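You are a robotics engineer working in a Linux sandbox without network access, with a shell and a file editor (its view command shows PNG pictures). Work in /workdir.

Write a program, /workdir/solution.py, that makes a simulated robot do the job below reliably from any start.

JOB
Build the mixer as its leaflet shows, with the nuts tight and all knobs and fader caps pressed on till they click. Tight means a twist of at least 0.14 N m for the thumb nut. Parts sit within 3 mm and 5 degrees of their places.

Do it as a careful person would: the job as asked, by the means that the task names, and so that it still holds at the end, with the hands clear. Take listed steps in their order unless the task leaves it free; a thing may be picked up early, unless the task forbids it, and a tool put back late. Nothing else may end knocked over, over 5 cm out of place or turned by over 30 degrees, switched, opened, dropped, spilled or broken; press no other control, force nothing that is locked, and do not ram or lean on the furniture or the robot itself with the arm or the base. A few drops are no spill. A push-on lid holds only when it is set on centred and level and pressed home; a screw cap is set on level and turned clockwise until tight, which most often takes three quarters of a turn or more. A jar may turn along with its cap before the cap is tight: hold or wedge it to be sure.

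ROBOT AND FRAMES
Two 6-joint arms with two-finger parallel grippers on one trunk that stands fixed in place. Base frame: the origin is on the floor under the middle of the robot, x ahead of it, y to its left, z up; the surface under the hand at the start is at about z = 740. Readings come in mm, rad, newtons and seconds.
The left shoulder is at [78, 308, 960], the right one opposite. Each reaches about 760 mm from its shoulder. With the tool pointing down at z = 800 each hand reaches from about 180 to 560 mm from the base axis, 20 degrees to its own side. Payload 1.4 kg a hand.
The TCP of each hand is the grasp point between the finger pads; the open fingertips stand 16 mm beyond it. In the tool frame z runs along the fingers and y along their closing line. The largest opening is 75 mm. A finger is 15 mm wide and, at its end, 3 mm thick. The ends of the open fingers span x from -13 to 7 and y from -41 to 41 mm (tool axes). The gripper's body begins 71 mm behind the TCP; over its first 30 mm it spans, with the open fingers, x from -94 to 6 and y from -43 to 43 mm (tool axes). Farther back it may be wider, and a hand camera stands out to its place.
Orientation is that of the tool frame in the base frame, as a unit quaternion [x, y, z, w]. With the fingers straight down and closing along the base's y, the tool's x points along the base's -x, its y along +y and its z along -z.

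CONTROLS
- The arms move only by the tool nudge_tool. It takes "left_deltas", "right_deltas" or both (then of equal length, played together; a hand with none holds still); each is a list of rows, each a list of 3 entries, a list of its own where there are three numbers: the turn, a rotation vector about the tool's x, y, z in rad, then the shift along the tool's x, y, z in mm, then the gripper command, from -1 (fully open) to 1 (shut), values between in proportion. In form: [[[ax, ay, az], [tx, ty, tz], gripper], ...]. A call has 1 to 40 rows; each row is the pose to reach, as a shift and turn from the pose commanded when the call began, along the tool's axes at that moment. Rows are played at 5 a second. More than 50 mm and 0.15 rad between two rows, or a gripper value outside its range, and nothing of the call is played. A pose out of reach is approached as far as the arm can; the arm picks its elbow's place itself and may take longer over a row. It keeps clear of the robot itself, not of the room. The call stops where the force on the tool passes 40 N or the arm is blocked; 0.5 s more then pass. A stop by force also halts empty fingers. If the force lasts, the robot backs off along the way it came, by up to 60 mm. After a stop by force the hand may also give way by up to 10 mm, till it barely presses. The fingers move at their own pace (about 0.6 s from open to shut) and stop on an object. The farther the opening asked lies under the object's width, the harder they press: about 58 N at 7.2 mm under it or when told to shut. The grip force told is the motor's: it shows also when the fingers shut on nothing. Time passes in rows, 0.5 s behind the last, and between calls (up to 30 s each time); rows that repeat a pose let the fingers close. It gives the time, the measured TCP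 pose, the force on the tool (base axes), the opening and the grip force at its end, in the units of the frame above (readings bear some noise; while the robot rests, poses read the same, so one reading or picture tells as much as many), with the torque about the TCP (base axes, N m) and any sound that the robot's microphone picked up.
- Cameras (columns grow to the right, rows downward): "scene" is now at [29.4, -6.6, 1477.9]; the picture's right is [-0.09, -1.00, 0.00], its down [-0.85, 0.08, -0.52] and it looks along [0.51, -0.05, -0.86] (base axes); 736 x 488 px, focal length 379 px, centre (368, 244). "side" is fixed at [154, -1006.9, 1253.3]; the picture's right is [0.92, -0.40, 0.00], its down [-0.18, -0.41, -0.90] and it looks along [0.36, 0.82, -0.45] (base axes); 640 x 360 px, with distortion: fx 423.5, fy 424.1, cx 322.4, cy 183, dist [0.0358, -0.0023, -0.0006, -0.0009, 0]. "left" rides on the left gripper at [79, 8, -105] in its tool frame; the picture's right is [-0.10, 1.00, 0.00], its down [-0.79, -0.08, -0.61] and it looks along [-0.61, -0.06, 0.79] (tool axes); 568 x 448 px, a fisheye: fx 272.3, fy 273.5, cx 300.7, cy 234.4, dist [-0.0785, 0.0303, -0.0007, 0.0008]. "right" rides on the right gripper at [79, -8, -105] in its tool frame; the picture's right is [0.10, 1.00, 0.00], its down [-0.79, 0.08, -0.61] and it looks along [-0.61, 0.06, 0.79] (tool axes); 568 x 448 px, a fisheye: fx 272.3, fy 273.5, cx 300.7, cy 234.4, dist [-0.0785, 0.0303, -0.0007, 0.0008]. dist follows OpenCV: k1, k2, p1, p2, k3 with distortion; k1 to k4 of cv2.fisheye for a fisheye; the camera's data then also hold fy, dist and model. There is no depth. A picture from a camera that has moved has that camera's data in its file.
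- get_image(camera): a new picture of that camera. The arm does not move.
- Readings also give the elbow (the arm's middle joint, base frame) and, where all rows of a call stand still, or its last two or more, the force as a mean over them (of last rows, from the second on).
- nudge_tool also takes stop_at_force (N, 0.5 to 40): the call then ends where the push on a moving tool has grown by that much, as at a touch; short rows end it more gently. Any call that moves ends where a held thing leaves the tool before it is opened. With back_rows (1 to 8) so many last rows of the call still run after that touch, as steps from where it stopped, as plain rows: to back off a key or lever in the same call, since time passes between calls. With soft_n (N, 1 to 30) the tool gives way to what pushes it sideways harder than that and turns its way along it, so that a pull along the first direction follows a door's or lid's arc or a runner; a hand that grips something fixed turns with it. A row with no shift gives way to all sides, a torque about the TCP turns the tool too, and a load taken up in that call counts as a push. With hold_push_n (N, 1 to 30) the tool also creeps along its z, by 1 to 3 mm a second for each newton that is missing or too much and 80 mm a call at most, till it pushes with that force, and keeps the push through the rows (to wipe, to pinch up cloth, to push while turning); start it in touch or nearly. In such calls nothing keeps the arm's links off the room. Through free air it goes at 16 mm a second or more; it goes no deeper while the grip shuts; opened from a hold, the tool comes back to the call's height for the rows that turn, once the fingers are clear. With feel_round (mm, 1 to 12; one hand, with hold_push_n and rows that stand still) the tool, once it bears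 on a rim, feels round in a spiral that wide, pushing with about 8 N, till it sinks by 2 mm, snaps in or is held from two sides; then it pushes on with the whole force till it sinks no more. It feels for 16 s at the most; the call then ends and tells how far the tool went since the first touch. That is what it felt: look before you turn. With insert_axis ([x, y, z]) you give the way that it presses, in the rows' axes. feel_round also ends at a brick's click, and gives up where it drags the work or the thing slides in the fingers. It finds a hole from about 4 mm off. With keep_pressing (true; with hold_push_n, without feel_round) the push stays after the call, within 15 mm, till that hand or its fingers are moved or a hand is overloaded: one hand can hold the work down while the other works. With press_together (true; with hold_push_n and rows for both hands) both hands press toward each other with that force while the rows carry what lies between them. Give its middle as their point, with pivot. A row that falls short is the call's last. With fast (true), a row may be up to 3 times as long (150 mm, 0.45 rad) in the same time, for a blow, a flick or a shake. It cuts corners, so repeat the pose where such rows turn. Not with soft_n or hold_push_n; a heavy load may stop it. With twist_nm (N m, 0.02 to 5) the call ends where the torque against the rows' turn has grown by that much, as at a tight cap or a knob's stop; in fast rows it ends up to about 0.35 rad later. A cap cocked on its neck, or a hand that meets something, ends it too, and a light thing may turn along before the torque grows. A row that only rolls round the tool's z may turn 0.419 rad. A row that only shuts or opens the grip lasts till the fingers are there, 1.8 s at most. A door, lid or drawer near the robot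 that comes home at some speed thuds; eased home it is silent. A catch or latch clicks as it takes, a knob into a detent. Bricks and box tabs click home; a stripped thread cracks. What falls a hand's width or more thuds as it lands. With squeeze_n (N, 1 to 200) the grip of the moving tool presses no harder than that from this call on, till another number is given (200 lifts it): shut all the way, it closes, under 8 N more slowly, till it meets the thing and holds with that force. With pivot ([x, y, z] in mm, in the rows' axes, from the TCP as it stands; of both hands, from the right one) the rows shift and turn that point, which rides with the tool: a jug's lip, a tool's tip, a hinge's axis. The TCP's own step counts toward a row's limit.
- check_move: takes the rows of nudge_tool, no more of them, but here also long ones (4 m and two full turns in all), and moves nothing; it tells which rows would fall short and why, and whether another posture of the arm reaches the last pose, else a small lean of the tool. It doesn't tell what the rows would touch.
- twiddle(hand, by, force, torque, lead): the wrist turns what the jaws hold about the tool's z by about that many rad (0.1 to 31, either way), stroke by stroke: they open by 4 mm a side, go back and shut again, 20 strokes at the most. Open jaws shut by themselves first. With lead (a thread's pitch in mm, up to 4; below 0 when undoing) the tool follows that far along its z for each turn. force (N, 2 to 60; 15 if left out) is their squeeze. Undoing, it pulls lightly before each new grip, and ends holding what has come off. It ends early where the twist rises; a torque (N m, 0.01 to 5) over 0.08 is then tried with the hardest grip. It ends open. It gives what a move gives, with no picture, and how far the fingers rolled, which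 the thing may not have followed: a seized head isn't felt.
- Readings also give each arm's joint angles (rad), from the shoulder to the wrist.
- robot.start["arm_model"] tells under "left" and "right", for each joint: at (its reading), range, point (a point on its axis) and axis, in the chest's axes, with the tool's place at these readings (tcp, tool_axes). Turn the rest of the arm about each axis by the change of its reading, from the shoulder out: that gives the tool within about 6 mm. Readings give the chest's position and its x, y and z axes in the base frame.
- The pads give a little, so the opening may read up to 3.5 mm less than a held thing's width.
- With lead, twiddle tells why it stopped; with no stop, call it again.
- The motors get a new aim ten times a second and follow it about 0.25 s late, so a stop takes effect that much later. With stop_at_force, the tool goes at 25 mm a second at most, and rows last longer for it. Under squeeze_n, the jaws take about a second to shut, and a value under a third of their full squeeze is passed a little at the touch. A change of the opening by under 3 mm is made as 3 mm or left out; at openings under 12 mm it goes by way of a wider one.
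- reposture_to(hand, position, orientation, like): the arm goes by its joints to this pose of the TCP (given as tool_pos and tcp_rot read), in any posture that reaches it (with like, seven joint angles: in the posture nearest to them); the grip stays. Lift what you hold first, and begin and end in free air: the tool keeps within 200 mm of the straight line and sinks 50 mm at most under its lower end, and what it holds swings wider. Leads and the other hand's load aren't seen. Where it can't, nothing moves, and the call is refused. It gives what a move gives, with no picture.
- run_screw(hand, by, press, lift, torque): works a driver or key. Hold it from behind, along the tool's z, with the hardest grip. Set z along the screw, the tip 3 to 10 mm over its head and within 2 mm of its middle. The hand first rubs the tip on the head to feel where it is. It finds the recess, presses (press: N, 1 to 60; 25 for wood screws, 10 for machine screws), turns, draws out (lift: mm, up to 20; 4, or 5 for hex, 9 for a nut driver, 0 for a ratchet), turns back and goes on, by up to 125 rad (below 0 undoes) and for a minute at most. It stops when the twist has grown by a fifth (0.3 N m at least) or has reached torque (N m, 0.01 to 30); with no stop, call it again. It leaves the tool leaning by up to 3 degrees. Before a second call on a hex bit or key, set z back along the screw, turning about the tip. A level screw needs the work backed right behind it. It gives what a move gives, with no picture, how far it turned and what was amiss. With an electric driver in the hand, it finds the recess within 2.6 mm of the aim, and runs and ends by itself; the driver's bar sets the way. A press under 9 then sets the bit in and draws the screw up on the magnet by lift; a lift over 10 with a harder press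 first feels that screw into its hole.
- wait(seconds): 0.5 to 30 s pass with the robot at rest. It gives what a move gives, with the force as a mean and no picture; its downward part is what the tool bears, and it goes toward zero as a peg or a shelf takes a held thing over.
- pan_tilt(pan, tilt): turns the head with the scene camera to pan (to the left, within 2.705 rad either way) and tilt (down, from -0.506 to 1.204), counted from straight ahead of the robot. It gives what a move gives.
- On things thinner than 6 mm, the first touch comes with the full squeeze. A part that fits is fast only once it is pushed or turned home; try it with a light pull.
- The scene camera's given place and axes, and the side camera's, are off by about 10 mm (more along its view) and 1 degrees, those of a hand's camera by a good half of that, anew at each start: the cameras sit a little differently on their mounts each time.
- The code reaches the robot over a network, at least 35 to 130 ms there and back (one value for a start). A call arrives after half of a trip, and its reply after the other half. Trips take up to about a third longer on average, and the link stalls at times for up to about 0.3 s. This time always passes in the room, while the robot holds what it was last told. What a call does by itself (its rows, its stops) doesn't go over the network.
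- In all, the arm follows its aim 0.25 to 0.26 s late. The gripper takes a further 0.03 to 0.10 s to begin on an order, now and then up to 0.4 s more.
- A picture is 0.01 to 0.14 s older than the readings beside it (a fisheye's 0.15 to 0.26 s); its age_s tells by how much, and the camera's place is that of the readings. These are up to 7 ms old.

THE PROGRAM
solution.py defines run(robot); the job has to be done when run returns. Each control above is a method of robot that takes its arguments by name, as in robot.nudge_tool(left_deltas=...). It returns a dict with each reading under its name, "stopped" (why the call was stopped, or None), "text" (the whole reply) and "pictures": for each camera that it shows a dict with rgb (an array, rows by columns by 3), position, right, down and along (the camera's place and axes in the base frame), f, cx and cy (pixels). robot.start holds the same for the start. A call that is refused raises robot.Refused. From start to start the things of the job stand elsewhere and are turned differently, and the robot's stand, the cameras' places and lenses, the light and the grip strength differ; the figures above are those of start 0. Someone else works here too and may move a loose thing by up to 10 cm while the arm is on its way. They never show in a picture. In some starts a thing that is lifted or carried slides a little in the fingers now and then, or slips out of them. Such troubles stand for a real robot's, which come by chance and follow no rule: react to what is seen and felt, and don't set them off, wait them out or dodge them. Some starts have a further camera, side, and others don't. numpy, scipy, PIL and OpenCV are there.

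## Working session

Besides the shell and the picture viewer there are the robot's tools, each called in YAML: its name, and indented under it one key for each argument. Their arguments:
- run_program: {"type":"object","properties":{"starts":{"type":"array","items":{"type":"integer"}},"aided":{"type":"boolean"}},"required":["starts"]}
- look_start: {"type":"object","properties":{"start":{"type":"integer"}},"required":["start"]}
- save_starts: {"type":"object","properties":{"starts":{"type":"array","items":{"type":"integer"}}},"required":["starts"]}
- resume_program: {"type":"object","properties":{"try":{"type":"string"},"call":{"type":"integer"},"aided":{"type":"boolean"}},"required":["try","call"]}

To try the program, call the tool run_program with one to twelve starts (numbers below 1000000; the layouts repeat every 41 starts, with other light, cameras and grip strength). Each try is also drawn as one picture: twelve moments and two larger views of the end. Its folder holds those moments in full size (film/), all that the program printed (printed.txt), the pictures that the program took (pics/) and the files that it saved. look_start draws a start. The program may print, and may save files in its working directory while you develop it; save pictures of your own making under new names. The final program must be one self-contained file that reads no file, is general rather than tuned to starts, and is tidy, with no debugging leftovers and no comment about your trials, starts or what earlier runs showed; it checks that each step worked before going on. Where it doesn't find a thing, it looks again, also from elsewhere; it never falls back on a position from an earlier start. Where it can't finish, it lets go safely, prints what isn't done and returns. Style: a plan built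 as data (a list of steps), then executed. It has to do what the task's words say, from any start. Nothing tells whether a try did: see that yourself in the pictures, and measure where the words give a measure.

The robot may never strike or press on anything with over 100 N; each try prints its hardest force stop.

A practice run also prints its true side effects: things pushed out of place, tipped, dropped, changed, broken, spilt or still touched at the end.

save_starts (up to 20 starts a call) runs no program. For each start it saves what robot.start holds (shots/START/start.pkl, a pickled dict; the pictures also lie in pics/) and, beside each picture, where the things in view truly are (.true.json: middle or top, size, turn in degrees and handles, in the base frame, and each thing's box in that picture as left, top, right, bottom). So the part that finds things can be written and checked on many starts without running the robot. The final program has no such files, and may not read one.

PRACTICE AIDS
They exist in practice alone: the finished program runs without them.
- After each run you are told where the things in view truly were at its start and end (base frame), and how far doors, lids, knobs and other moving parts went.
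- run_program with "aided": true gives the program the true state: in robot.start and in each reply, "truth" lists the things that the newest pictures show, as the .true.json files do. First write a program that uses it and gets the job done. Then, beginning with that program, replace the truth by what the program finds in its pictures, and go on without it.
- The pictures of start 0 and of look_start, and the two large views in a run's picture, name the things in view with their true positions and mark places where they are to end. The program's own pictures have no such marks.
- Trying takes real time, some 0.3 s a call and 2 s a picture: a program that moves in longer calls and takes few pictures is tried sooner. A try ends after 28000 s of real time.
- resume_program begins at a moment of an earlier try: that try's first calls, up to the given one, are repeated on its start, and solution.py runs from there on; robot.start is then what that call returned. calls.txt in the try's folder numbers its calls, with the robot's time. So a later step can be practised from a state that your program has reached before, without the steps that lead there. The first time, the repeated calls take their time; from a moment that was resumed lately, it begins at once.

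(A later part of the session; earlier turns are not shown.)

```bash
cd /workdir; awk '$2>2150' runs/080_start33/calls.txt | awk '{printf "%s:%s:%s  ", $1,$2,substr($4,1,5)} END{print ""}'; ls runs/080_start33/pics | grep png | sort -n | tail -70 | tr '\n' ' '
```

```text
1094:2152.3:nudge  1095:2152.3:get_i  1096:2152.5:get_i  1097:2154.6:nudge  1098:2154.6:get_i  1099:2154.7:get_i  1100:2157.2:nudge  1101:2157.2:get_i  1102:2157.4:get_i  1103:2159.9:nudge  1104:2159.9:get_i  1105:2160.1:get_i  1106:2162.1:nudge  1107:2162.2:get_i  1108:2162.3:get_i  1109:2164.4:nudge  1110:2164.4:get_i  1111:2164.6:get_i  1112:2166.6:nudge  1113:2166.7:get_i  1114:2166.8:get_i  1115:2169.5:nudge  1116:2184.4:nudge  1117:2184.5:get_i  1118:2189.7:nudge  1119:2189.8:get_i  1120:2193.3:nudge  1121:2194.1:nudge  1122:2195.4:nudge  1123:2197.1:nudge  1124:2199.9:nudge  1125:2202.8:nudge  1126:2202.8:get_i  1127:2203.0:get_i  1128:2205.2:nudge  1129:2205.3:get_i  1130:2205.4:get_i  1131:2207.6:nudge  1132:2207.7:get_i  1133:2207.8:get_i  1134:2210.0:nudge  1135:2210.1:get_i  1136:2210.2:get_i  1137:2212.7:nudge  1138:2212.7:get_i  1139:2212.8:get_i  1140:2215.1:nudge  1141:2215.1:get_i  1142:2215.2:get_i  1143:2217.3:nudge  1144:2217.3:get_i  1145:2217.4:get_i  1146:2220.1:nudge  1147:2232.3:nudge  1148:2232.4:get_i  1149:2237.5:nudge  1150:2237.6:get_i  1151:2240.9:nudge  1152:2241.9:nudge  1153:2243.0:nudge  1154:2244.6:nudge  1155:2247.3:nudge  1156:2250.2:nudge  1157:2250.3:get_i  1158:2250.4:get_i  1159:2252.5:nudge  1160:2252.5:get_i  1161:2252.6:get_i  1162:2254.9:nudge  1163:2254.9:get_i  1164:2255.0:get_i  1165:2257.7:nudge  1166:2257.8:get_i  1167:2258.0:get_i  1168:2260.8:nudge  1169:2260.8:get_i  1170:2261.0:get_i  1171:2263.4:nudge  1172:2263.4:get_i  1173:2263.6:get_i  1174:2265.6:nudge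  1175:2265.7:get_i  1176:2265.8:get_i  1177:2268.4:nudge  1178:2280.6:nudge  1179:2280.6:get_i  1180:2285.8:nudge  1181:2285.8:get_i  1182:2289.1:nudge  1183:2290.3:nudge  1184:2291.6:nudge  1185:2293.2:nudge  1186:2295.9:nudge  1187:2299.1:nudge  1188:2299.1:get_i  1189:2299.2:get_i  1190:2301.5:nudge  1191:2301.5:get_i  1192:2301.7:get_i  1193:2303.7:nudge  1194:2303.7:get_i  1195:2303.8:get_i  1196:2305.9:nudge  1197:2305.9:get_i  1198:2306.0:get_i  1199:2308.5:nudge  1200:2308.5:get_i  1201:2308.6:get_i  1202:2310.7:nudge  1203:2310.7:get_i  1204:2310.9:get_i  1205:2313.1:nudge  1206:2313.1:get_i  1207:2313.3:get_i  1208:2315.9:nudge  1209:2327.7:nudge  1210:2327.8:get_i  1211:2332.9:nudge  1212:2333.0:get_i  1213:2336.3:nudge  1214:2337.4:nudge  1215:2338.8:nudge  1216:2340.3:nudge  1217:2343.1:nudge  1218:2346.0:nudge  1219:2346.1:get_i  1220:2346.2:get_i  1221:2348.2:nudge  1222:2348.2:get_i  1223:2348.3:get_i  1224:2350.4:nudge  1225:2350.4:get_i  1226:2350.5:get_i  1227:2353.2:nudge  1228:2353.2:get_i  1229:2353.3:get_i  1230:2355.7:nudge  1231:2355.8:get_i  1232:2355.9:get_i  1233:2357.9:nudge  1234:2358.0:get_i  1235:2358.1:get_i  1236:2360.1:nudge  1237:2360.1:get_i  1238:2360.3:get_i  1239:2362.9:nudge  1240:2373.3:nudge  1241:2376.1:nudge  1242:2376.1:get_i  1243:2381.3:nudge  1244:2381.3:get_i  1245:2384.7:nudge  1246:2385.8:nudge  1247:2387.1:nudge  1248:2388.7:nudge  1249:2391.4:nudge  1250:2394.4:nudge  1251:2394.4:get_i  1252:2394.5:get_i  1253:2396.8:nudge  1254:2396.8:get_i  1255:2396.9:get_i  1256:2399.0:nudge  1257:2399.0:get_i  1258:2399.1:get_i  1259:2401.3:nudge  1260:2401.4:get_i  1261:2401.5:get_i  1262:2403.9:nudge  1263:2404.0:get_i  1264:2404.1:get_i  1265:2406.1:nudge  1266:2406.2:get_i  1267:2406.3:get_i  1268:2408.5:nudge  1269:2408.6:get_i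  1270:2408.7:get_i  1271:2411.3:nudge  1272:2423.3:nudge  1273:2423.4:get_i  1274:2428.5:nudge  1275:2428.6:get_i  1276:2431.9:nudge  1277:2433.1:nudge  1278:2434.4:nudge  1279:2436.1:nudge  1280:2438.9:nudge  1281:2441.8:nudge  1282:2441.9:get_i  1283:2442.0:get_i  1284:2444.2:nudge  1285:2444.3:get_i  1286:2444.4:get_i  1287:2446.7:nudge  1288:2446.7:get_i  1289:2446.8:get_i  1290:2449.3:nudge  1291:2449.3:get_i  1292:2449.4:get_i  1293:2451.9:nudge  1294:2451.9:get_i  1295:2452.1:get_i  1296:2454.3:nudge  1297:2454.3:get_i  1298:2454.5:get_i  1299:2456.5:nudge  1300:2456.6:get_i  1301:2456.7:get_i  1302:2459.3:nudge  1303:2472.5:nudge  1304:2472.5:get_i  1305:2477.7:nudge  1306:2477.7:get_i  1307:2480.8:nudge  1308:2482.0:nudge  1309:2483.3:nudge  1310:2484.9:nudge  1311:2487.7:nudge  1312:2490.6:nudge  1313:2490.6:get_i  1314:2490.8:get_i  1315:2492.8:nudge  1316:2492.8:get_i  1317:2493.0:get_i  1318:2495.0:nudge  1319:2495.1:get_i  1320:2495.2:get_i  1321:2497.2:nudge  1322:2497.3:get_i  1323:2497.4:get_i  1324:2499.6:nudge  1325:2499.8:get_i  1326:2499.9:get_i  1327:2502.2:nudge  1328:2502.2:get_i  1329:2502.3:get_i  1330:2504.6:nudge  1331:2504.6:get_i  1332:2504.8:get_i  1333:2507.6:nudge  1334:2520.1:nudge  1335:2520.1:get_i  1336:2525.3:nudge  1337:2525.3:get_i  1338:2528.8:nudge  1339:2530.0:nudge  1340:2531.3:nudge  1341:2533.1:nudge  1342:2535.8:nudge  1343:2538.8:nudge  1344:2538.8:get_i  1345:2538.9:get_i  1346:2541.0:nudge  1347:2541.0:get_i  1348:2541.2:get_i  1349:2543.4:nudge  1350:2543.4:get_i  1351:2543.5:get_i  1352:2546.2:nudge  1353:2546.2:get_i  1354:2546.3:get_i  1355:2548.8:nudge  1356:2548.8:get_i  1357:2548.9:get_i  1358:2551.0:nudge  1359:2551.0:get_i  1360:2551.1:get_i  1361:2553.2:nudge  1362:2553.2:get_i  1363:2553.3:get_i  1364:2556.1:nudge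  1365:2566.6:nudge  1366:2569.4:nudge  1367:2569.4:get_i  1368:2574.6:nudge  1369:2574.7:get_i  1370:2578.0:nudge  1371:2579.1:nudge  1372:2580.5:nudge  1373:2582.0:nudge  1374:2584.8:nudge  1375:2587.9:nudge  1376:2588.0:get_i  1377:2588.1:get_i  1378:2590.1:nudge  1379:2590.2:get_i  1380:2590.4:get_i  1381:2592.7:nudge  1382:2592.7:get_i  1383:2592.8:get_i  1384:2595.3:nudge  1385:2595.5:get_i  1386:2595.7:get_i  1387:2598.3:nudge  1388:2598.3:get_i  1389:2598.4:get_i  1390:2600.8:nudge  1391:2600.8:get_i  1392:2601.0:get_i  1393:2603.0:nudge  1394:2603.0:get_i  1395:2603.3:get_i  1396:2605.9:nudge  1397:2616.8:nudge  1398:2619.6:nudge  1399:2619.6:get_i  1400:2624.8:nudge  1401:2624.8:get_i  1402:2628.3:nudge  1403:2629.1:nudge  1404:2630.4:nudge  1405:2632.0:nudge  1406:2634.8:nudge  1407:2637.7:nudge  1408:2637.7:get_i  1409:2637.9:get_i  1410:2640.1:nudge  1411:2640.1:get_i  1412:2640.3:get_i  1413:2642.3:nudge  1414:2642.3:get_i  1415:2642.5:get_i  1416:2644.9:nudge  1417:2644.9:get_i  1418:2645.1:get_i  1419:2647.5:nudge  1420:2647.5:get_i  1421:2647.7:get_i  1422:2649.7:nudge  1423:2649.7:get_i  1424:2649.9:get_i  1425:2652.0:nudge  1426:2652.0:get_i  1427:2652.2:get_i  1428:2654.8:nudge  1429:2667.1:nudge  1430:2667.2:get_i  1431:2672.4:nudge  1432:2672.4:get_i  1433:2675.8:nudge  1434:2675.8:get_i  1435:2684.9:nudge  1436:2685.0:get_i  1437:2686.4:nudge  1438:2687.3:nudge  1439:2688.7:nudge  1440:2690.1:nudge  1441:2695.5:nudge  1442:2695.5:get_i  1443:2696.9:nudge  1444:2696.9:get_i  1445:2699.0:nudge  1446:2700.5:nudge  1447:2702.6:nudge  1448:2702.7:get_i  1449:2705.1:nudge  1450:2707.3:nudge  1451:2708.8:nudge  1452:2708.9:get_i  1453:2710.5:nudge  1454:2712.0:nudge  1455:2713.4:nudge  1456:2714.7:nudge  1457:2714.8:get_i  1458:2720.6:nudge  1459:2723.9:nudge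  1460:2724.0:get_i  1461:2728.9:nudge  1462:2729.0:get_i  1463:2732.3:nudge  1464:2732.3:get_i  1465:2739.8:nudge  1466:2739.9:get_i  1467:2741.3:nudge  1468:2742.2:nudge  1469:2743.1:nudge  1470:2744.6:nudge  1471:2745.5:nudge  1472:2747.3:nudge  1473:2752.5:nudge  1474:2752.5:get_i  1475:2753.9:nudge  1476:2754.9:nudge  1477:2754.9:get_i  1478:2757.0:nudge  1479:2758.8:nudge  1480:2760.3:nudge  1481:2762.2:nudge  1482:2762.3:get_i  1483:2765.0:nudge  1484:2767.1:nudge  1485:2767.2:get_i  1486:2769.6:nudge  1487:2771.8:nudge  1488:2771.8:get_i  1489:2774.2:nudge  1490:2776.4:nudge  1491:2777.9:nudge  1492:2778.0:get_i  1493:2779.8:nudge  1494:2781.2:nudge  1495:2782.5:nudge  1496:2784.5:nudge  1497:2786.2:nudge  1498:2787.6:nudge  1499:2787.6:get_i  1500:2792.7:nudge  1501:2795.8:nudge  1502:2795.9:get_i  1503:2800.0:nudge  1504:2804.6:nudge  1505:2804.6:get_i  1506:2809.7:nudge  
1405_left.png 1407_left.png 1415_left.png 1416_right.png 1418_left.png 1419_right.png 1421_left.png 1422_right.png 1424_left.png 1425_right.png 1427_left.png 1428_right.png 1430_left.png 1431_right.png 1433_left.png 1434_right.png 1438_left.png 1440_left.png 1447_left.png 1448_right.png 1450_left.png 1451_right.png 1453_left.png 1454_right.png 1456_left.png 1457_right.png 1459_left.png 1460_right.png 1462_left.png 1463_right.png 1465_left.png 1466_right.png 1470_left.png 1472_left.png 1479_left.png 1480_right.png 1482_left.png 1483_right.png 1485_left.png 1486_right.png 1488_left.png 1489_right.png 1491_left.png 1492_right.png 1494_left.png 1495_right.png 1497_left.png 1498_right.png 1502_left.png 1504_left.png 1506_left.png 1508_left.png 1514_left.png 1516_left.png 1520_left.png 1524_left.png 1529_left.png 1532_right.png 1534_right.png 1536_right.png 1538_right.png 1546_right.png 1549_right.png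 1554_right.png 1557_right.png 1560_right.png 1564_right.png 1571_right.png 1574_left.png 1577_right.png 
```

```bash
cd /workdir; cat runs/080_start33/pics/1438_left.json; echo; cat runs/080_start33/pics/1440_left.json; echo; cat runs/080_start33/pics/1502_left.json; echo; cat runs/080_start33/pics/1504_left.json; echo;  cat runs/080_start33/pics/1506_left.json; echo; cat mont.py; grep -n "def \|^class " solution.py | sed -n 60,260p
```

```text
{"position": [223.2, 429.7, 853.8], "right": [0.741, 0.6681, 0.0677], "down": [0.2209, -0.3376, 0.915], "along": [0.6341, -0.663, -0.3977], "f": 272.3, "cx": 300.7, "cy": 234.4, "fy": 273.5, "dist": [-0.0785, 0.0303, -0.0007, 0.0008], "model": "fisheye", "age_s": 0.196}
{"position": [233.5, 237.6, 854.4], "right": [-0.781, 0.6231, 0.0422], "down": [0.2911, 0.3034, 0.9073], "along": [0.5525, 0.7209, -0.4184], "f": 272.3, "cx": 300.7, "cy": 234.4, "fy": 273.5, "dist": [-0.0785, 0.0303, -0.0007, 0.0008], "model": "fisheye", "age_s": 0.195}
{"position": [224.2, 432.4, 852.7], "right": [0.7363, 0.6731, 0.0697], "down": [0.2301, -0.3459, 0.9097], "along": [0.6364, -0.6537, -0.4096], "f": 272.3, "cx": 300.7, "cy": 234.4, "fy": 273.5, "dist": [-0.0785, 0.0303, -0.0007, 0.0008], "model": "fisheye", "age_s": 0.219}
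{"position": [235.3, 242.5, 851.1], "right": [-0.7869, 0.615, 0.0505], "down": [0.2903, 0.2968, 0.9097], "along": [0.5445, 0.7305, -0.4122], "f": 272.3, "cx": 300.7, "cy": 234.4, "fy": 273.5, "dist": [-0.0785, 0.0303, -0.0007, 0.0008], "model": "fisheye", "age_s": 0.208}
{"position": [186.2, 333.0, 855.6], "right": [-0.0342, 0.9976, 0.0608], "down": [0.402, -0.042, 0.9147], "along": [0.915, 0.0557, -0.3995], "f": 272.3, "cx": 300.7, "cy": 234.4, "fy": 273.5, "dist": [-0.0785, 0.0303, -0.0007, 0.0008], "model": "fisheye", "age_s": 0.223}
import sys,cv2,numpy as np
def mont(ims,nc):
    h=max(i.shape[0] for i in ims); w=max(i.shape[1] for i in ims)
    nr=(len(ims)+nc-1)//nc
    o=np.zeros((nr*h,nc*w,3),np.uint8)
    for k,i in enumerate(ims):
        o[k//nc*h:k//nc*h+i.shape[0],k%nc*w:k%nc*w+i.shape[1]]=i
    return o
552:class Seat:
555:    def __init__(self, kind, x, y):
561:def closed_model():
582:def finger_model(opening):
601:class Calibration:
608:    def __init__(self):
614:    def update(self, H, surprise, noise):
623:    def slot(self, thing):
627:    def place(self, thing):
630:    def put(self, thing, T, spread=30.0):
636:    def loosen(self, thing, spread):
640:    def effects(self, reading, side):
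652:    def true_pose(self, reading, side):
655:    def reading_for(self, T, side):
661:    def learn(self, thing, reading, side, thing_in_tool, height=0.0):
672:class Load:
675:    def __init__(self, kind, solids, hold, least, most):
679:class Arm:
682:    def __init__(self, rig, name, side):
690:    def read(self, reply):
697:    def pose(self):
701:    def camera(self):
704:    def bearing(self, place):
708:    def aim_for(self, goal):
717:    def move(self, *goals, **options):
720:    def settle(self, goal, within=0.8, turn=0.5 * DEG, tries=5, known=False):
731:    def drop_to(self, goal):
740:    def room_aside(self, poses):
747:    def off_the_wall(self, T):
750:    def within_reach(self, T):
760:    def raised(self, T, height=CRUISE):
763:    def way_to(self, goal, height=CRUISE, step=35):
771:    def follow(self, way, width=None, **options):
775:    def travel(self, goal, width=None):
778:    def lower(self, goal):
787:    def relax(self):
794:    def rise(self, height=CRUISE):
798:    def grip(self, width, squeeze=200):
801:    def picture(self):
804:    def fingers(self):
807:    def carried(self):
810:    def find_fingers(self, picture):
818:class Rig:
821:    def __init__(self, robot):
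826:    def other(self, arm):
829:    def call(self, control, **arguments):
836:    def check_loads(self, reply):
842:    def picture(self, camera):
845:    def move(self, routes, width=None, step=40.0, turn=0.14, rest=1, **options):
856:    def drag(self, routes):
872:    def play(self, paths, width=None, **options):
901:def log_ratios(colours):
906:def has_tint(difference, name):
912:def disc(radius):
916:def cells(points):
921:class Part:
924:    def __init__(self, kind, T, weight=1.0, lie=0):
928:    def has_sides(self):
932:    def solids(self):
936:    def place(self):
940:    def on_mixer(self):
944:def edge_support(solids, fit):
950:def how_it_lies(part, views):
973:class View:
976:    def __init__(self, arm):
992:    def tool(self):
996:    def camera(self):
999:    def pixels_of(self, points):
1002:    def on_grid(self, image, height, grid=GRID):
1008:    def covered(self, scene=()):
1016:    def best_rectangle(self, tint, half, height):
1029:    def evidence(self, tint, scene, known):
1037:    def likeness(self, solids, T):
1048:    def fit_part(self, kind, T):
1054:    def grounded(self, T, level):
1060:    def find_part(self, part, least=0.55):
1071:    def misfit(self, solids, T, outline):
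1087:    def is_coloured_like(self, kind, T):
1096:    def has_even_top(self, place):
1103:    def parts(self, scene, table):
1130:    def name_part(self, tint, radius, spot, distance):
1158:def outlook(arm, x, y, z, yaw, tilt):
1162:def best_rectangles(views, tint, half, height):
1167:def stands_on_table(T):
1171:def agreed(sightings):
1173:    def support(part, radius):
1184:class Bench:
1187:    def __init__(self, rig):
1196:    def things(self):
1199:    def place(self, thing):
1204:    def main_is_out(self):
1207:    def model(self, thing, without=None):
1220:    def scene(self, without=()):
1224:    def fit(self, view, thing, guess, slide=30):
1229:    def fit_stray(self, view, guess, slide=8):
1234:    def likely_strays(self, views):
1249:        def scores(poses):
1273:    def find_stray(self, views):
1297:    def find_propped(self, views):
1314:    def learn(self, view, thing, fit):
1317:    def search(self, views, thing, rival=None):
1335:    def sight(self, view, thing):
1358:    def survey(self):
1370:    def pin_down(self, views, thing):
1382:    def take_in(self, views):
1399:    def likely_parts(self, kind):
1406:    def notice(self, view):
1420:    def shows(self, view, thing):
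1424:    def map_table(self, views):
1438:    def obstacles(self, without=()):
1443:    def relief(self, scene, heights=None):
1465:def turned(angles):
1469:def pinch(tilt, height=0.0):
1475:def hand_points(opening):
1491:def clearance(poses, opening, relief, play=0.0):
1498:def awkwardness(arm, poses, lift):
1506:class Grips:
1512:    def __init__(self, arm, kind, T, relief, lift, skews=(0,)):
1527:    def room(self):
1538:def best_transfer(start, end):
1547:def face_holds(main):
1558:def rail_holds():
1567:def pin_holds(main):
1577:def hold_costs(arm, places, holds, opening, relief, berth=20, lift=40):
1589:def rim(half, step=14):
1596:def under(poses, half, image):
1601:def outside(poses, half, points):
1607:def glide(start, end, turn):
1614:def turns_between(start, end):
1619:class Planner:
1622:    def __init__(self, bench):
1625:    def transfer(self, part, goal, lift=25):
1632:    def righting(self, part):
1662:    def seat_grips(self, arm, seat, relief):
1672:    def fitting(self, seat):
1679:    def stroke(self, seat):
1692:    def poke(self, top):
1700:    def rake(self, part, arms):
1716:    def spot_for(self, arm):
1728:    def low_way(self, arm, goal):
1738:    def spots(self, part, keep_clear=lambda places: True):
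1752:    def in_the_way(self, path, half, margin):
1756:    def passable(self, path, half, relief, height=0.0):
1761:    def vacant(self, places, half, margin, relief):
1766:    def case_way(self):
1773:        def distance(T):
1776:        def overhangs(T):
1779:        def effort(path):
1802:    def case_grips(self, path):
1832:    def card_grip(self, main, start, end):
1842:    def card_rests(self, arm, relief):
1851:    def rest_for_card(self, arm):
1860:    def stray_leg(self, end):
1887:    def card_slide(self):
1918:    def plate_leg(self, arm):
1972:class Handling:
1975:    def __init__(self, robot):
1984:    def park(self, arm):
1989:    def carry(self, arm, goal):
1992:    def hover(self, arm, thing, place, height, within=1.0, width=None):
1994:        def over(T, height):
2017:    def refit(self, view, thing, seen, guess):
2031:    def close_on(self, arm, load):
2037:    def let_go(self, arm, width, height=CRUISE):
2043:    def look_for(self, arm, part, goal, width):
2063:    def examine(self, part):
2080:    def stand_up(self, part):
2094:    def pick(self, part, transfer):
2100:    def take(self, part, transfer):
2112:    def set_down(self, arm, spot):
2126:    def draw_in(self, part):
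2135:    def slide(self, arm, poses):
2148:    def clear(self, path, half, berth):
2164:    def place_case(self):
2174:    def drag_case(self, path):
2198:    def fit_card(self, column):
2210:    def draw_card(self, main, end):
2224:    def lift_card(self, arm, goal):
2227:    def recover_card(self, end):
2246:    def slide_card(self):
2252:    def rest_card(self, arm, rest):
2269:    def slide_in(self, arm, seat):
2282:    def look_at_case(self, arm, anew=False):
2292:    def check_card(self, arm, column):
2302:    def fit_plate(self):
2325:    def take_plate(self, arm, hold, expected, height):
2341:    def carry_plate(self, arm, path, height):
2348:    def leave_plate(self, arm, place):
2354:    def lay_plate(self, arm, hold, path):
2366:        def watch():
2375:        def goal(height):
2398:    def check_plate(self, arm):
2416:class Assembly(Handling):
2419:    def fetch(self, seat):
2440:    def touch(self, arm, goal, case):
2449:    def look_past_part(self, arm, case, slide):
2456:    def thread(self, arm, seat):
2486:    def height_on_pin(self, view, case, seat):
2496:    def leave_on_pin(self, arm, seat):
2505:    def press(self, arm, goal, clicks):
2514:    def fit_knob(self, seat):
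```

```bash
cd /workdir; sed -n 860,898p solution.py; sed -n 1465,1546p solution.py; sed -n 1619,1750p solution.py
```

```text
        """
        lags = {arm: np.zeros(3) for arm in routes}
        for last in range(0, min(map(len, routes.values())) + 3, 4):
            stretches = {arm: np.array(goals[max(last - 3, 0):last + 1]) for arm, goals in routes.items()}
            raised = {arm: shift(z=lags[arm][2]) @ goals for arm, goals in stretches.items()}
            if self.move(raised, step=14, rest=2)["stopped"]:
                return True
            for arm, goals in stretches.items():
                lags[arm] = np.clip(gap_between(arm.pose, goals[-1])[3:] + lags[arm] * UP, (-35, -35, 0), (35, 35, 22))
        ends = {arm: [shift(*lags[arm]) @ goals[-1]] for arm, goals in routes.items()}
        return max(norm(lag[:2]) for lag in lags.values()) > 5 and bool(self.move(ends, step=10, rest=3)["stopped"])

    def play(self, paths, width=None, **options):
        for first in range(0, max(map(len, paths.values())), 40):
            rows = {}
            for arm, path in paths.items():
                widths = np.broadcast_to(arm.width if width is None else width, len(path))[first:first + 40]
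                steps, arm.width = [untwist(inv(arm.aim) @ aim) for aim in path[first:first + 40]], widths[-1]
                grips = np.clip(1 - 2 * widths / FULL_OPENING, -1, 1).tolist()
                rows[arm.name + "_deltas"] = [[s[:3].tolist(), s[3:].tolist(), grip] for s, grip in zip(steps, grips)]
            reply = self.call("nudge_tool", **rows, **options)
            if "out of reach" in reply["text"]:
                reply["stopped"] = reply["stopped"] or "out of reach"
            for arm, path in paths.items():
                arm.aim = arm.reading if reply["stopped"] else path[first:first + 40][-1]
            self.check_loads(reply)
            if reply["stopped"]:
                break
        return reply


# ---------------------------------------------------------------- what a hand camera sees on the table

CELL, GRID_CORNER = 2.5, np.array([100.0, -800.0])
GRID = GRID_CORNER + CELL * np.moveaxis(np.indices((350, 620)), 0, -1)
# Colours as they differ from the table's: the range of hue (degrees) and of strength, in log ratios.
TINTS = {"blue": (105, 165, 0.2, 9), "red": (-28, 10, 0.45, 9), "yellow": (-96, -54, 0.38, 9),
         "wood": (-62, -38, 0.4, 9), "green": (-165, -115, 0.35, 9), "teal": (165, 195, 0.22, 9),
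         "pale": (-85, -25, 0.1, 0.4), "table": (0, 361, -1, 0.075)}
def turned(angles):
    return np.array([pose(about_z(angle)) for angle in angles])


def pinch(tilt, height=0.0):
    """The tool pose that leans towards +x with its fingertips over the origin, their lowest corner at height."""
    ahead = 6 * max(0, np.tan(tilt - 20 * DEG))
    return hand_pose((ahead, 0, height + 6 * abs(np.sin(tilt))), 0, tilt) @ shift(-1.2, 0, -16)


def hand_points(opening):
    """Points on the outside of the fingers, the gripper's body and its camera, in the tool's frame."""
    zs, *columns = np.array(FINGER)[::-1].T
    points = []
    for z, s in itertools.product((16, 10, 3, -5, -14, -24, -35, -48, -60), SIGNS):
        x0, x1, _, thickness = (np.interp(z, zs, column) for column in columns)
        margin = 0.14 * max(0, -14 - z)
        xs = np.linspace(x0 - margin, x1 + margin, 3 if z > -20 else 5)
        points += [(x, s * (opening / 2 + y), z) for x in xs for y in (0, thickness + margin)]
    points += itertools.product(np.linspace(-97, 9, 7), np.linspace(-46, 46, 7), [-68])
    points += itertools.product([-100], np.linspace(-46, 46, 7), (-66, -84, -102))
    points += itertools.product((-97, -62, -27, 9), (-46, -15, 15, 46), [-150])
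    points += [(x, y, z) for x, z in ((66, -115), (80, -104), (93, -94), (112, -119)) for y in (-24, 0, 24)]
    return np.array(points + [(x, 0, -100) for x in (25, 40, 55)], float)


def clearance(poses, opening, relief, play=0.0):
    """How high the hand stays over a relief, for one tool pose or many. play: how far (rad) it may lean off them."""
    local = hand_points(opening)
    points = local @ np.swapaxes(poses[..., :3, :3], -1, -2) + poses[..., None, :3, 3]
    return (points[..., 2] - TABLE - relief[cells(points)] - play * (16 - local[:, 2])).min(-1)


def awkwardness(arm, poses, lift):
    """A cost, in degrees of tilt, for tool poses that are to be left or reached from `lift` mm above."""
    margin = np.minimum(ease(poses, arm.side), ease(shift(z=lift) @ poses, arm.side))
    roll = backward(poses, arm.side)[..., 5]
    costs = 8 * (1 - np.cos(roll - arm.rig.favourite_roll)) + 40 * np.maximum(0.1 - margin, 0)
    return np.where((margin > 0) & (arm.room_aside(poses) > 35), costs, np.inf)


class Grips:
    """Every way in which an arm can hold a small part at T, by tilt, yaw and width, with its cost.

    skews: angles (degrees) at which the fingers may come at a cap's long sides; it turns square as they shut.
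    """

    def __init__(self, arm, kind, T, relief, lift, skews=(0,)):
        self.arm, self.widths = arm, WIDTHS[kind]
        if kind == "cap":
            yaws = np.array([(half, half + 90 + skew) for half in (0, 180) for skew in skews])
        else:
            yaws = np.arange(0, 360, 15)[:, None]
        askew = abs((yaws + 45) % 90 - 45) * (kind == "cap")
        pinches = np.array([pinch(tilt, FINGER_HEIGHTS.get(kind, 5.0)) for tilt in TILTS])
        self.holds = turned(yaws.ravel() * DEG).reshape(*yaws.shape, 4, 4) @ pinches[:, None, None]
        self.openings = np.add(self.widths, 12) + 0.3 * askew
        self.costs = awkwardness(arm, T @ self.holds, lift) + 7 * askew
        for opening in np.unique(self.openings):
            usable = np.isfinite(self.costs) & (self.openings == opening)
            self.costs[usable] += np.where(clearance(T @ self.holds[usable], opening, relief) > 0.5, 0, np.inf)

    def room(self):
        """For each grip on a round part, how far (rad) the hand can turn clockwise from it."""
        usable = np.isfinite(self.costs)
        steps = np.logical_and.accumulate([np.roll(usable, k, 1) for k in range(usable.shape[1])]).sum(0)
        return np.maximum(steps - 1, 0) * 2 * np.pi / usable.shape[1]


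# How a part gets to another place. take, leave: the tool's poses in the frames of the two places.
Transfer = collections.namedtuple("Transfer", "cost arm take leave width opening")


def best_transfer(start, end):
    """The cheapest way to take a part with one set of grips and leave it with another."""
    costs = start.costs.min(1) + end.costs.min(1) + TILTS[:, None] / DEG
    tilt, k = np.unravel_index(costs.argmin(), costs.shape)
    first, last = (grips.costs[tilt, :, k].argmin() for grips in (start, end))
    return Transfer(costs[tilt, k], start.arm, start.holds[tilt, first, k], end.holds[tilt, last, k],
                    start.widths[k], start.openings[first, k])


class Planner:
    """Works out moves on the bench's map."""

    def __init__(self, bench):
        self.bench, self.arms = bench, bench.rig.arms

    def transfer(self, part, goal, lift=25):
        """The best way for either arm to stand a part on another spot."""
        relief, skews = self.bench.obstacles([part]), range(-40, 41, 10)
        transfers = [best_transfer(Grips(arm, part.kind, part.pose, relief, 8, skews),
                                   Grips(arm, part.kind, goal, relief, lift)) for arm in self.arms]
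        return min(transfers, key=lambda transfer: transfer.cost)

    def righting(self, part):
        """The transfer and the spot for a toppled part's next move.

        The hand leans one way to take it and the other way to leave it, which turns it by most of a quarter turn.
        If that cannot be done where it lies, it is only moved to a handier spot, with its top towards the robot.
        """
        corners, spots, relief = corners_of(part.solids), self.spots(part)[:120:10], self.bench.obstacles([part])
        middle, opening = corners[:, 2].max() / 2 * UP, np.ptp(corners, axis=0).max() + 14
        leaning = np.array([hand_pose((0, 0, 0), 0, tilt * DEG) @ shift(-1.2, 0, -14) for tilt in range(-36, 49, 6)])
        hands = turned(np.arange(0, 360, 15) * DEG)[:, None] @ leaning
        takes = shift(*middle) @ hands[::6 if part.has_sides else 1].reshape(-1, 4, 4)
        ups = leaning[:, 2, :3] @ takes[:, :3, :3].swapaxes(1, 2)  # what will point up, by take and leaving tilt
        top = rotation([0, part.lie * 90 * DEG, 0]) @ UP
        angles = np.arccos(np.clip(ups @ top, -1, 1)) / DEG
        leans = np.maximum(abs(wrap(angles, 90)), part.has_sides * 90 * abs(ups[..., 1]))
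        turning, options = np.where(leans < 20, leans + 3 * angles, np.inf), []
        for arm in self.arms:
            taking = hold_costs(arm, part.pose[None], takes, opening, relief, 4, 8)[0]
            leaving = hold_costs(arm, np.array(spots), shift(z=7) @ hands.reshape(-1, 4, 4), opening,
                                 cv2.dilate(relief, disc(10)), 4, 25).reshape(-1, len(leaning))
            leaving += self.bench.chance.uniform(0, 10, (len(leaving), 1))
            costs = taking[:, None] + turning + leaving.min(0)
            k, tilt = np.unravel_index(costs.argmin(), costs.shape)
            outward = (np.array(spots)[:, None] @ hands[:, tilt] @ inv(takes[k]))[..., 0, :3] @ top
            spot, yaw = divmod((leaving[:, tilt] + 25 * outward.ravel()).argmin(), len(hands))
            leave = shift(z=((middle - corners) @ ups[k, tilt]).max()) @ hands[yaw, tilt]
            width = np.ptp(corners @ takes[k, :3, 1])
            options.append((Transfer(costs[k, tilt], arm, takes[k], leave, width, opening), spots[spot]))
        return min(options, key=lambda option: option[0].cost)

    def seat_grips(self, arm, seat, relief):
        """The grips with which an arm can put a part on its seat and, if it is a nut, begin to turn it."""
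        grips = Grips(arm, seat.kind, self.bench.place("case") @ seat.home, relief, 30)
        if seat.kind == "nut":
            grips.costs = np.where(grips.room() > 0.7, grips.costs - 5 * np.minimum(grips.room(), 2), np.inf)
        # Looking in over a corner, the camera sees too little of the faceplate past the fingers.
        grips.costs += 60 * np.maximum(np.cross(UP, grips.holds[..., :3, 1]) @ seat.home[:3, 3] / 135 - 0.5, 0)
        grips.costs[TILTS > STEEPEST_FIT] = np.inf
        return grips

    def fitting(self, seat):
        """The loose part that is easiest to put on a seat, and its transfer."""
        ends = [self.seat_grips(arm, seat, self.bench.obstacles()) for arm in self.arms]
        options = [(part, best_transfer(Grips(end.arm, part.kind, part.pose, self.bench.obstacles([part]), 8), end))
                   for part in self.bench.likely_parts(seat.kind) for end in ends]
        return min(options, key=lambda option: option[1].cost)

    def stroke(self, seat):
        """The arm, the hold and the angle of the clockwise stroke that runs a nut down soonest."""
        home, relief, options = self.bench.place("case") @ seat.home, self.bench.obstacles(), []
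        relief[norm(GRID - home[:2, 3], axis=-1) < 16] = PLATE_TOP
        for arm in self.arms:
            grips = Grips(arm, "nut", home, relief, 30)
            for tilt, holds, room in zip(TILTS, grips.holds, grips.room()):
                options.append((min(room.max(), 4) - 2 * tilt, arm, holds[room.argmax(), 0], room.max()))
        _, arm, hold, angle = max(options, key=lambda option: option[0] + 9 * (option[3] > 0.5))
        if angle < 0.5:
            raise Trouble("there is no room to turn the nut")
        return arm, hold, angle

    def poke(self, top):
        """The arm and the pose of shut fingers that press most squarely on a place on the mixer."""
        holds = turned(np.arange(0, 360, 15) * DEG) @ np.array([pinch(tilt) for tilt in TILTS])[:, None]
        poses = self.bench.place("case") @ top @ holds
        costs = np.array([awkwardness(arm, poses, 30) + TILTS[:, None] / DEG for arm in self.arms])
        arm, tilt, yaw = np.unravel_index(costs.argmin(), costs.shape)
        return self.arms[arm], holds[tilt, yaw]

    def rake(self, part, arms):
        """The arm and the poses with which shut fingers, laid on their side, bear on a far part and slide it in."""
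        corners, relief = corners_of(part.solids), self.bench.obstacles([part])
        wide = cv2.dilate(relief, disc(14))
        choices = range(10, -9, -2), (0, 12, -12, 24, -24), range(50, 67, 2), (98, -98, 90, -90), arms
        for beyond, aside, tilt, roll, arm in itertools.product(*choices):
            start = on_table(*part.place, arm.bearing(part.place) + aside * DEG)
            far_edge = apply(inv(start) @ part.pose, corners)[:, 0].max()
            tips = hand_pose((far_edge + beyond, 0, corners[:, 2].max()), 0, tilt * DEG)
            hold = tips @ pose(about_z(roll * DEG), (0, 0, -16))
            way = np.array([start @ shift(-back) for back in range(0, 50, 8)])
            reached = ease(way @ hold, arm.side).min() > 0
            if reached and clearance(way @ hold, 0, relief).min() > 2 and not wide[cells(way[:, :3, 3])].any():
                return arm, way @ hold
        raise Trouble(f"the {part.kind} part is out of reach")

    def spot_for(self, arm):
        """A free place on the table where a hand can stand the part that it holds."""
        held, relief = arm.pose @ arm.load.pose, self.bench.obstacles()
        for spot in self.spots(Part(arm.load.kind, held)):
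            places = spot @ turned(np.arange(0, 360, 15) * DEG)
            poses = places @ inv(arm.load.pose)
            free = clearance(shift(z=4) @ poses, arm.opening + 14, relief) > 0
            costs = np.where(free, awkwardness(arm, poses, 25), np.inf)
            if np.isfinite(costs.min()):
                return places[costs.argmin()]
        raise Trouble(f"there is no room to put the {arm.load.kind} part down")

    def low_way(self, arm, goal):
        """The way on which a hand takes its part to a goal no higher than it must, so that a slip does little harm."""
        way, relief = np.array(arm.way_to(goal, 0, 18)[:-1]), self.bench.obstacles()
        feet = (way @ arm.load.pose)[:, :3, 3]
        below = np.maximum(cv2.dilate(relief, disc(22))[cells(feet)], 18)
        lifts = 8 - np.minimum(feet[:, 2] - TABLE - below, clearance(way, arm.opening, cv2.dilate(relief, disc(6))))
        heights = np.minimum(way[:, 2, 3] - TABLE + np.maximum(lifts, 0), CRUISE)
        heights = np.lib.stride_tricks.sliding_window_view(np.pad(heights, 1), 3).max(1)
        return [arm.raised(T, height) for T, height in zip(way, heights)] + [goal]

    def spots(self, part, keep_clear=lambda places: True):
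        """Places on the table where a part can stand well away from all else, handiest first."""
        taken = (self.bench.obstacles([part]) > 0) | ~self.bench.table & ~self.bench.low
        room, inland = (cv2.distanceTransform(mask.astype(np.uint8), cv2.DIST_L2, 5)[::6, ::6] * CELL
                        for mask in (~taken, self.bench.table))
        places = GRID[::6, ::6]
        reach = np.min([norm(places - ARM_BASE[:2] * [1, arm.side], axis=-1) for arm in self.arms], 0)
        costs = 0.5 * np.maximum(reach, 440) + 0.1 * norm(places - part.place, axis=-1) + 0.15 * inland
        costs += 0.5 * np.maximum(BODY_FRONT + 150 - places[..., 0], 0) - 2 * np.minimum(room, 42)
        good = (room > 27) & (inland > 24) & (reach > 220)
        places, costs = places[good], costs[good]
        costs = np.where(keep_clear(places), costs, np.inf)
        return [on_table(*places[k], FACING) for k in np.argsort(costs) if np.isfinite(costs[k])]
```

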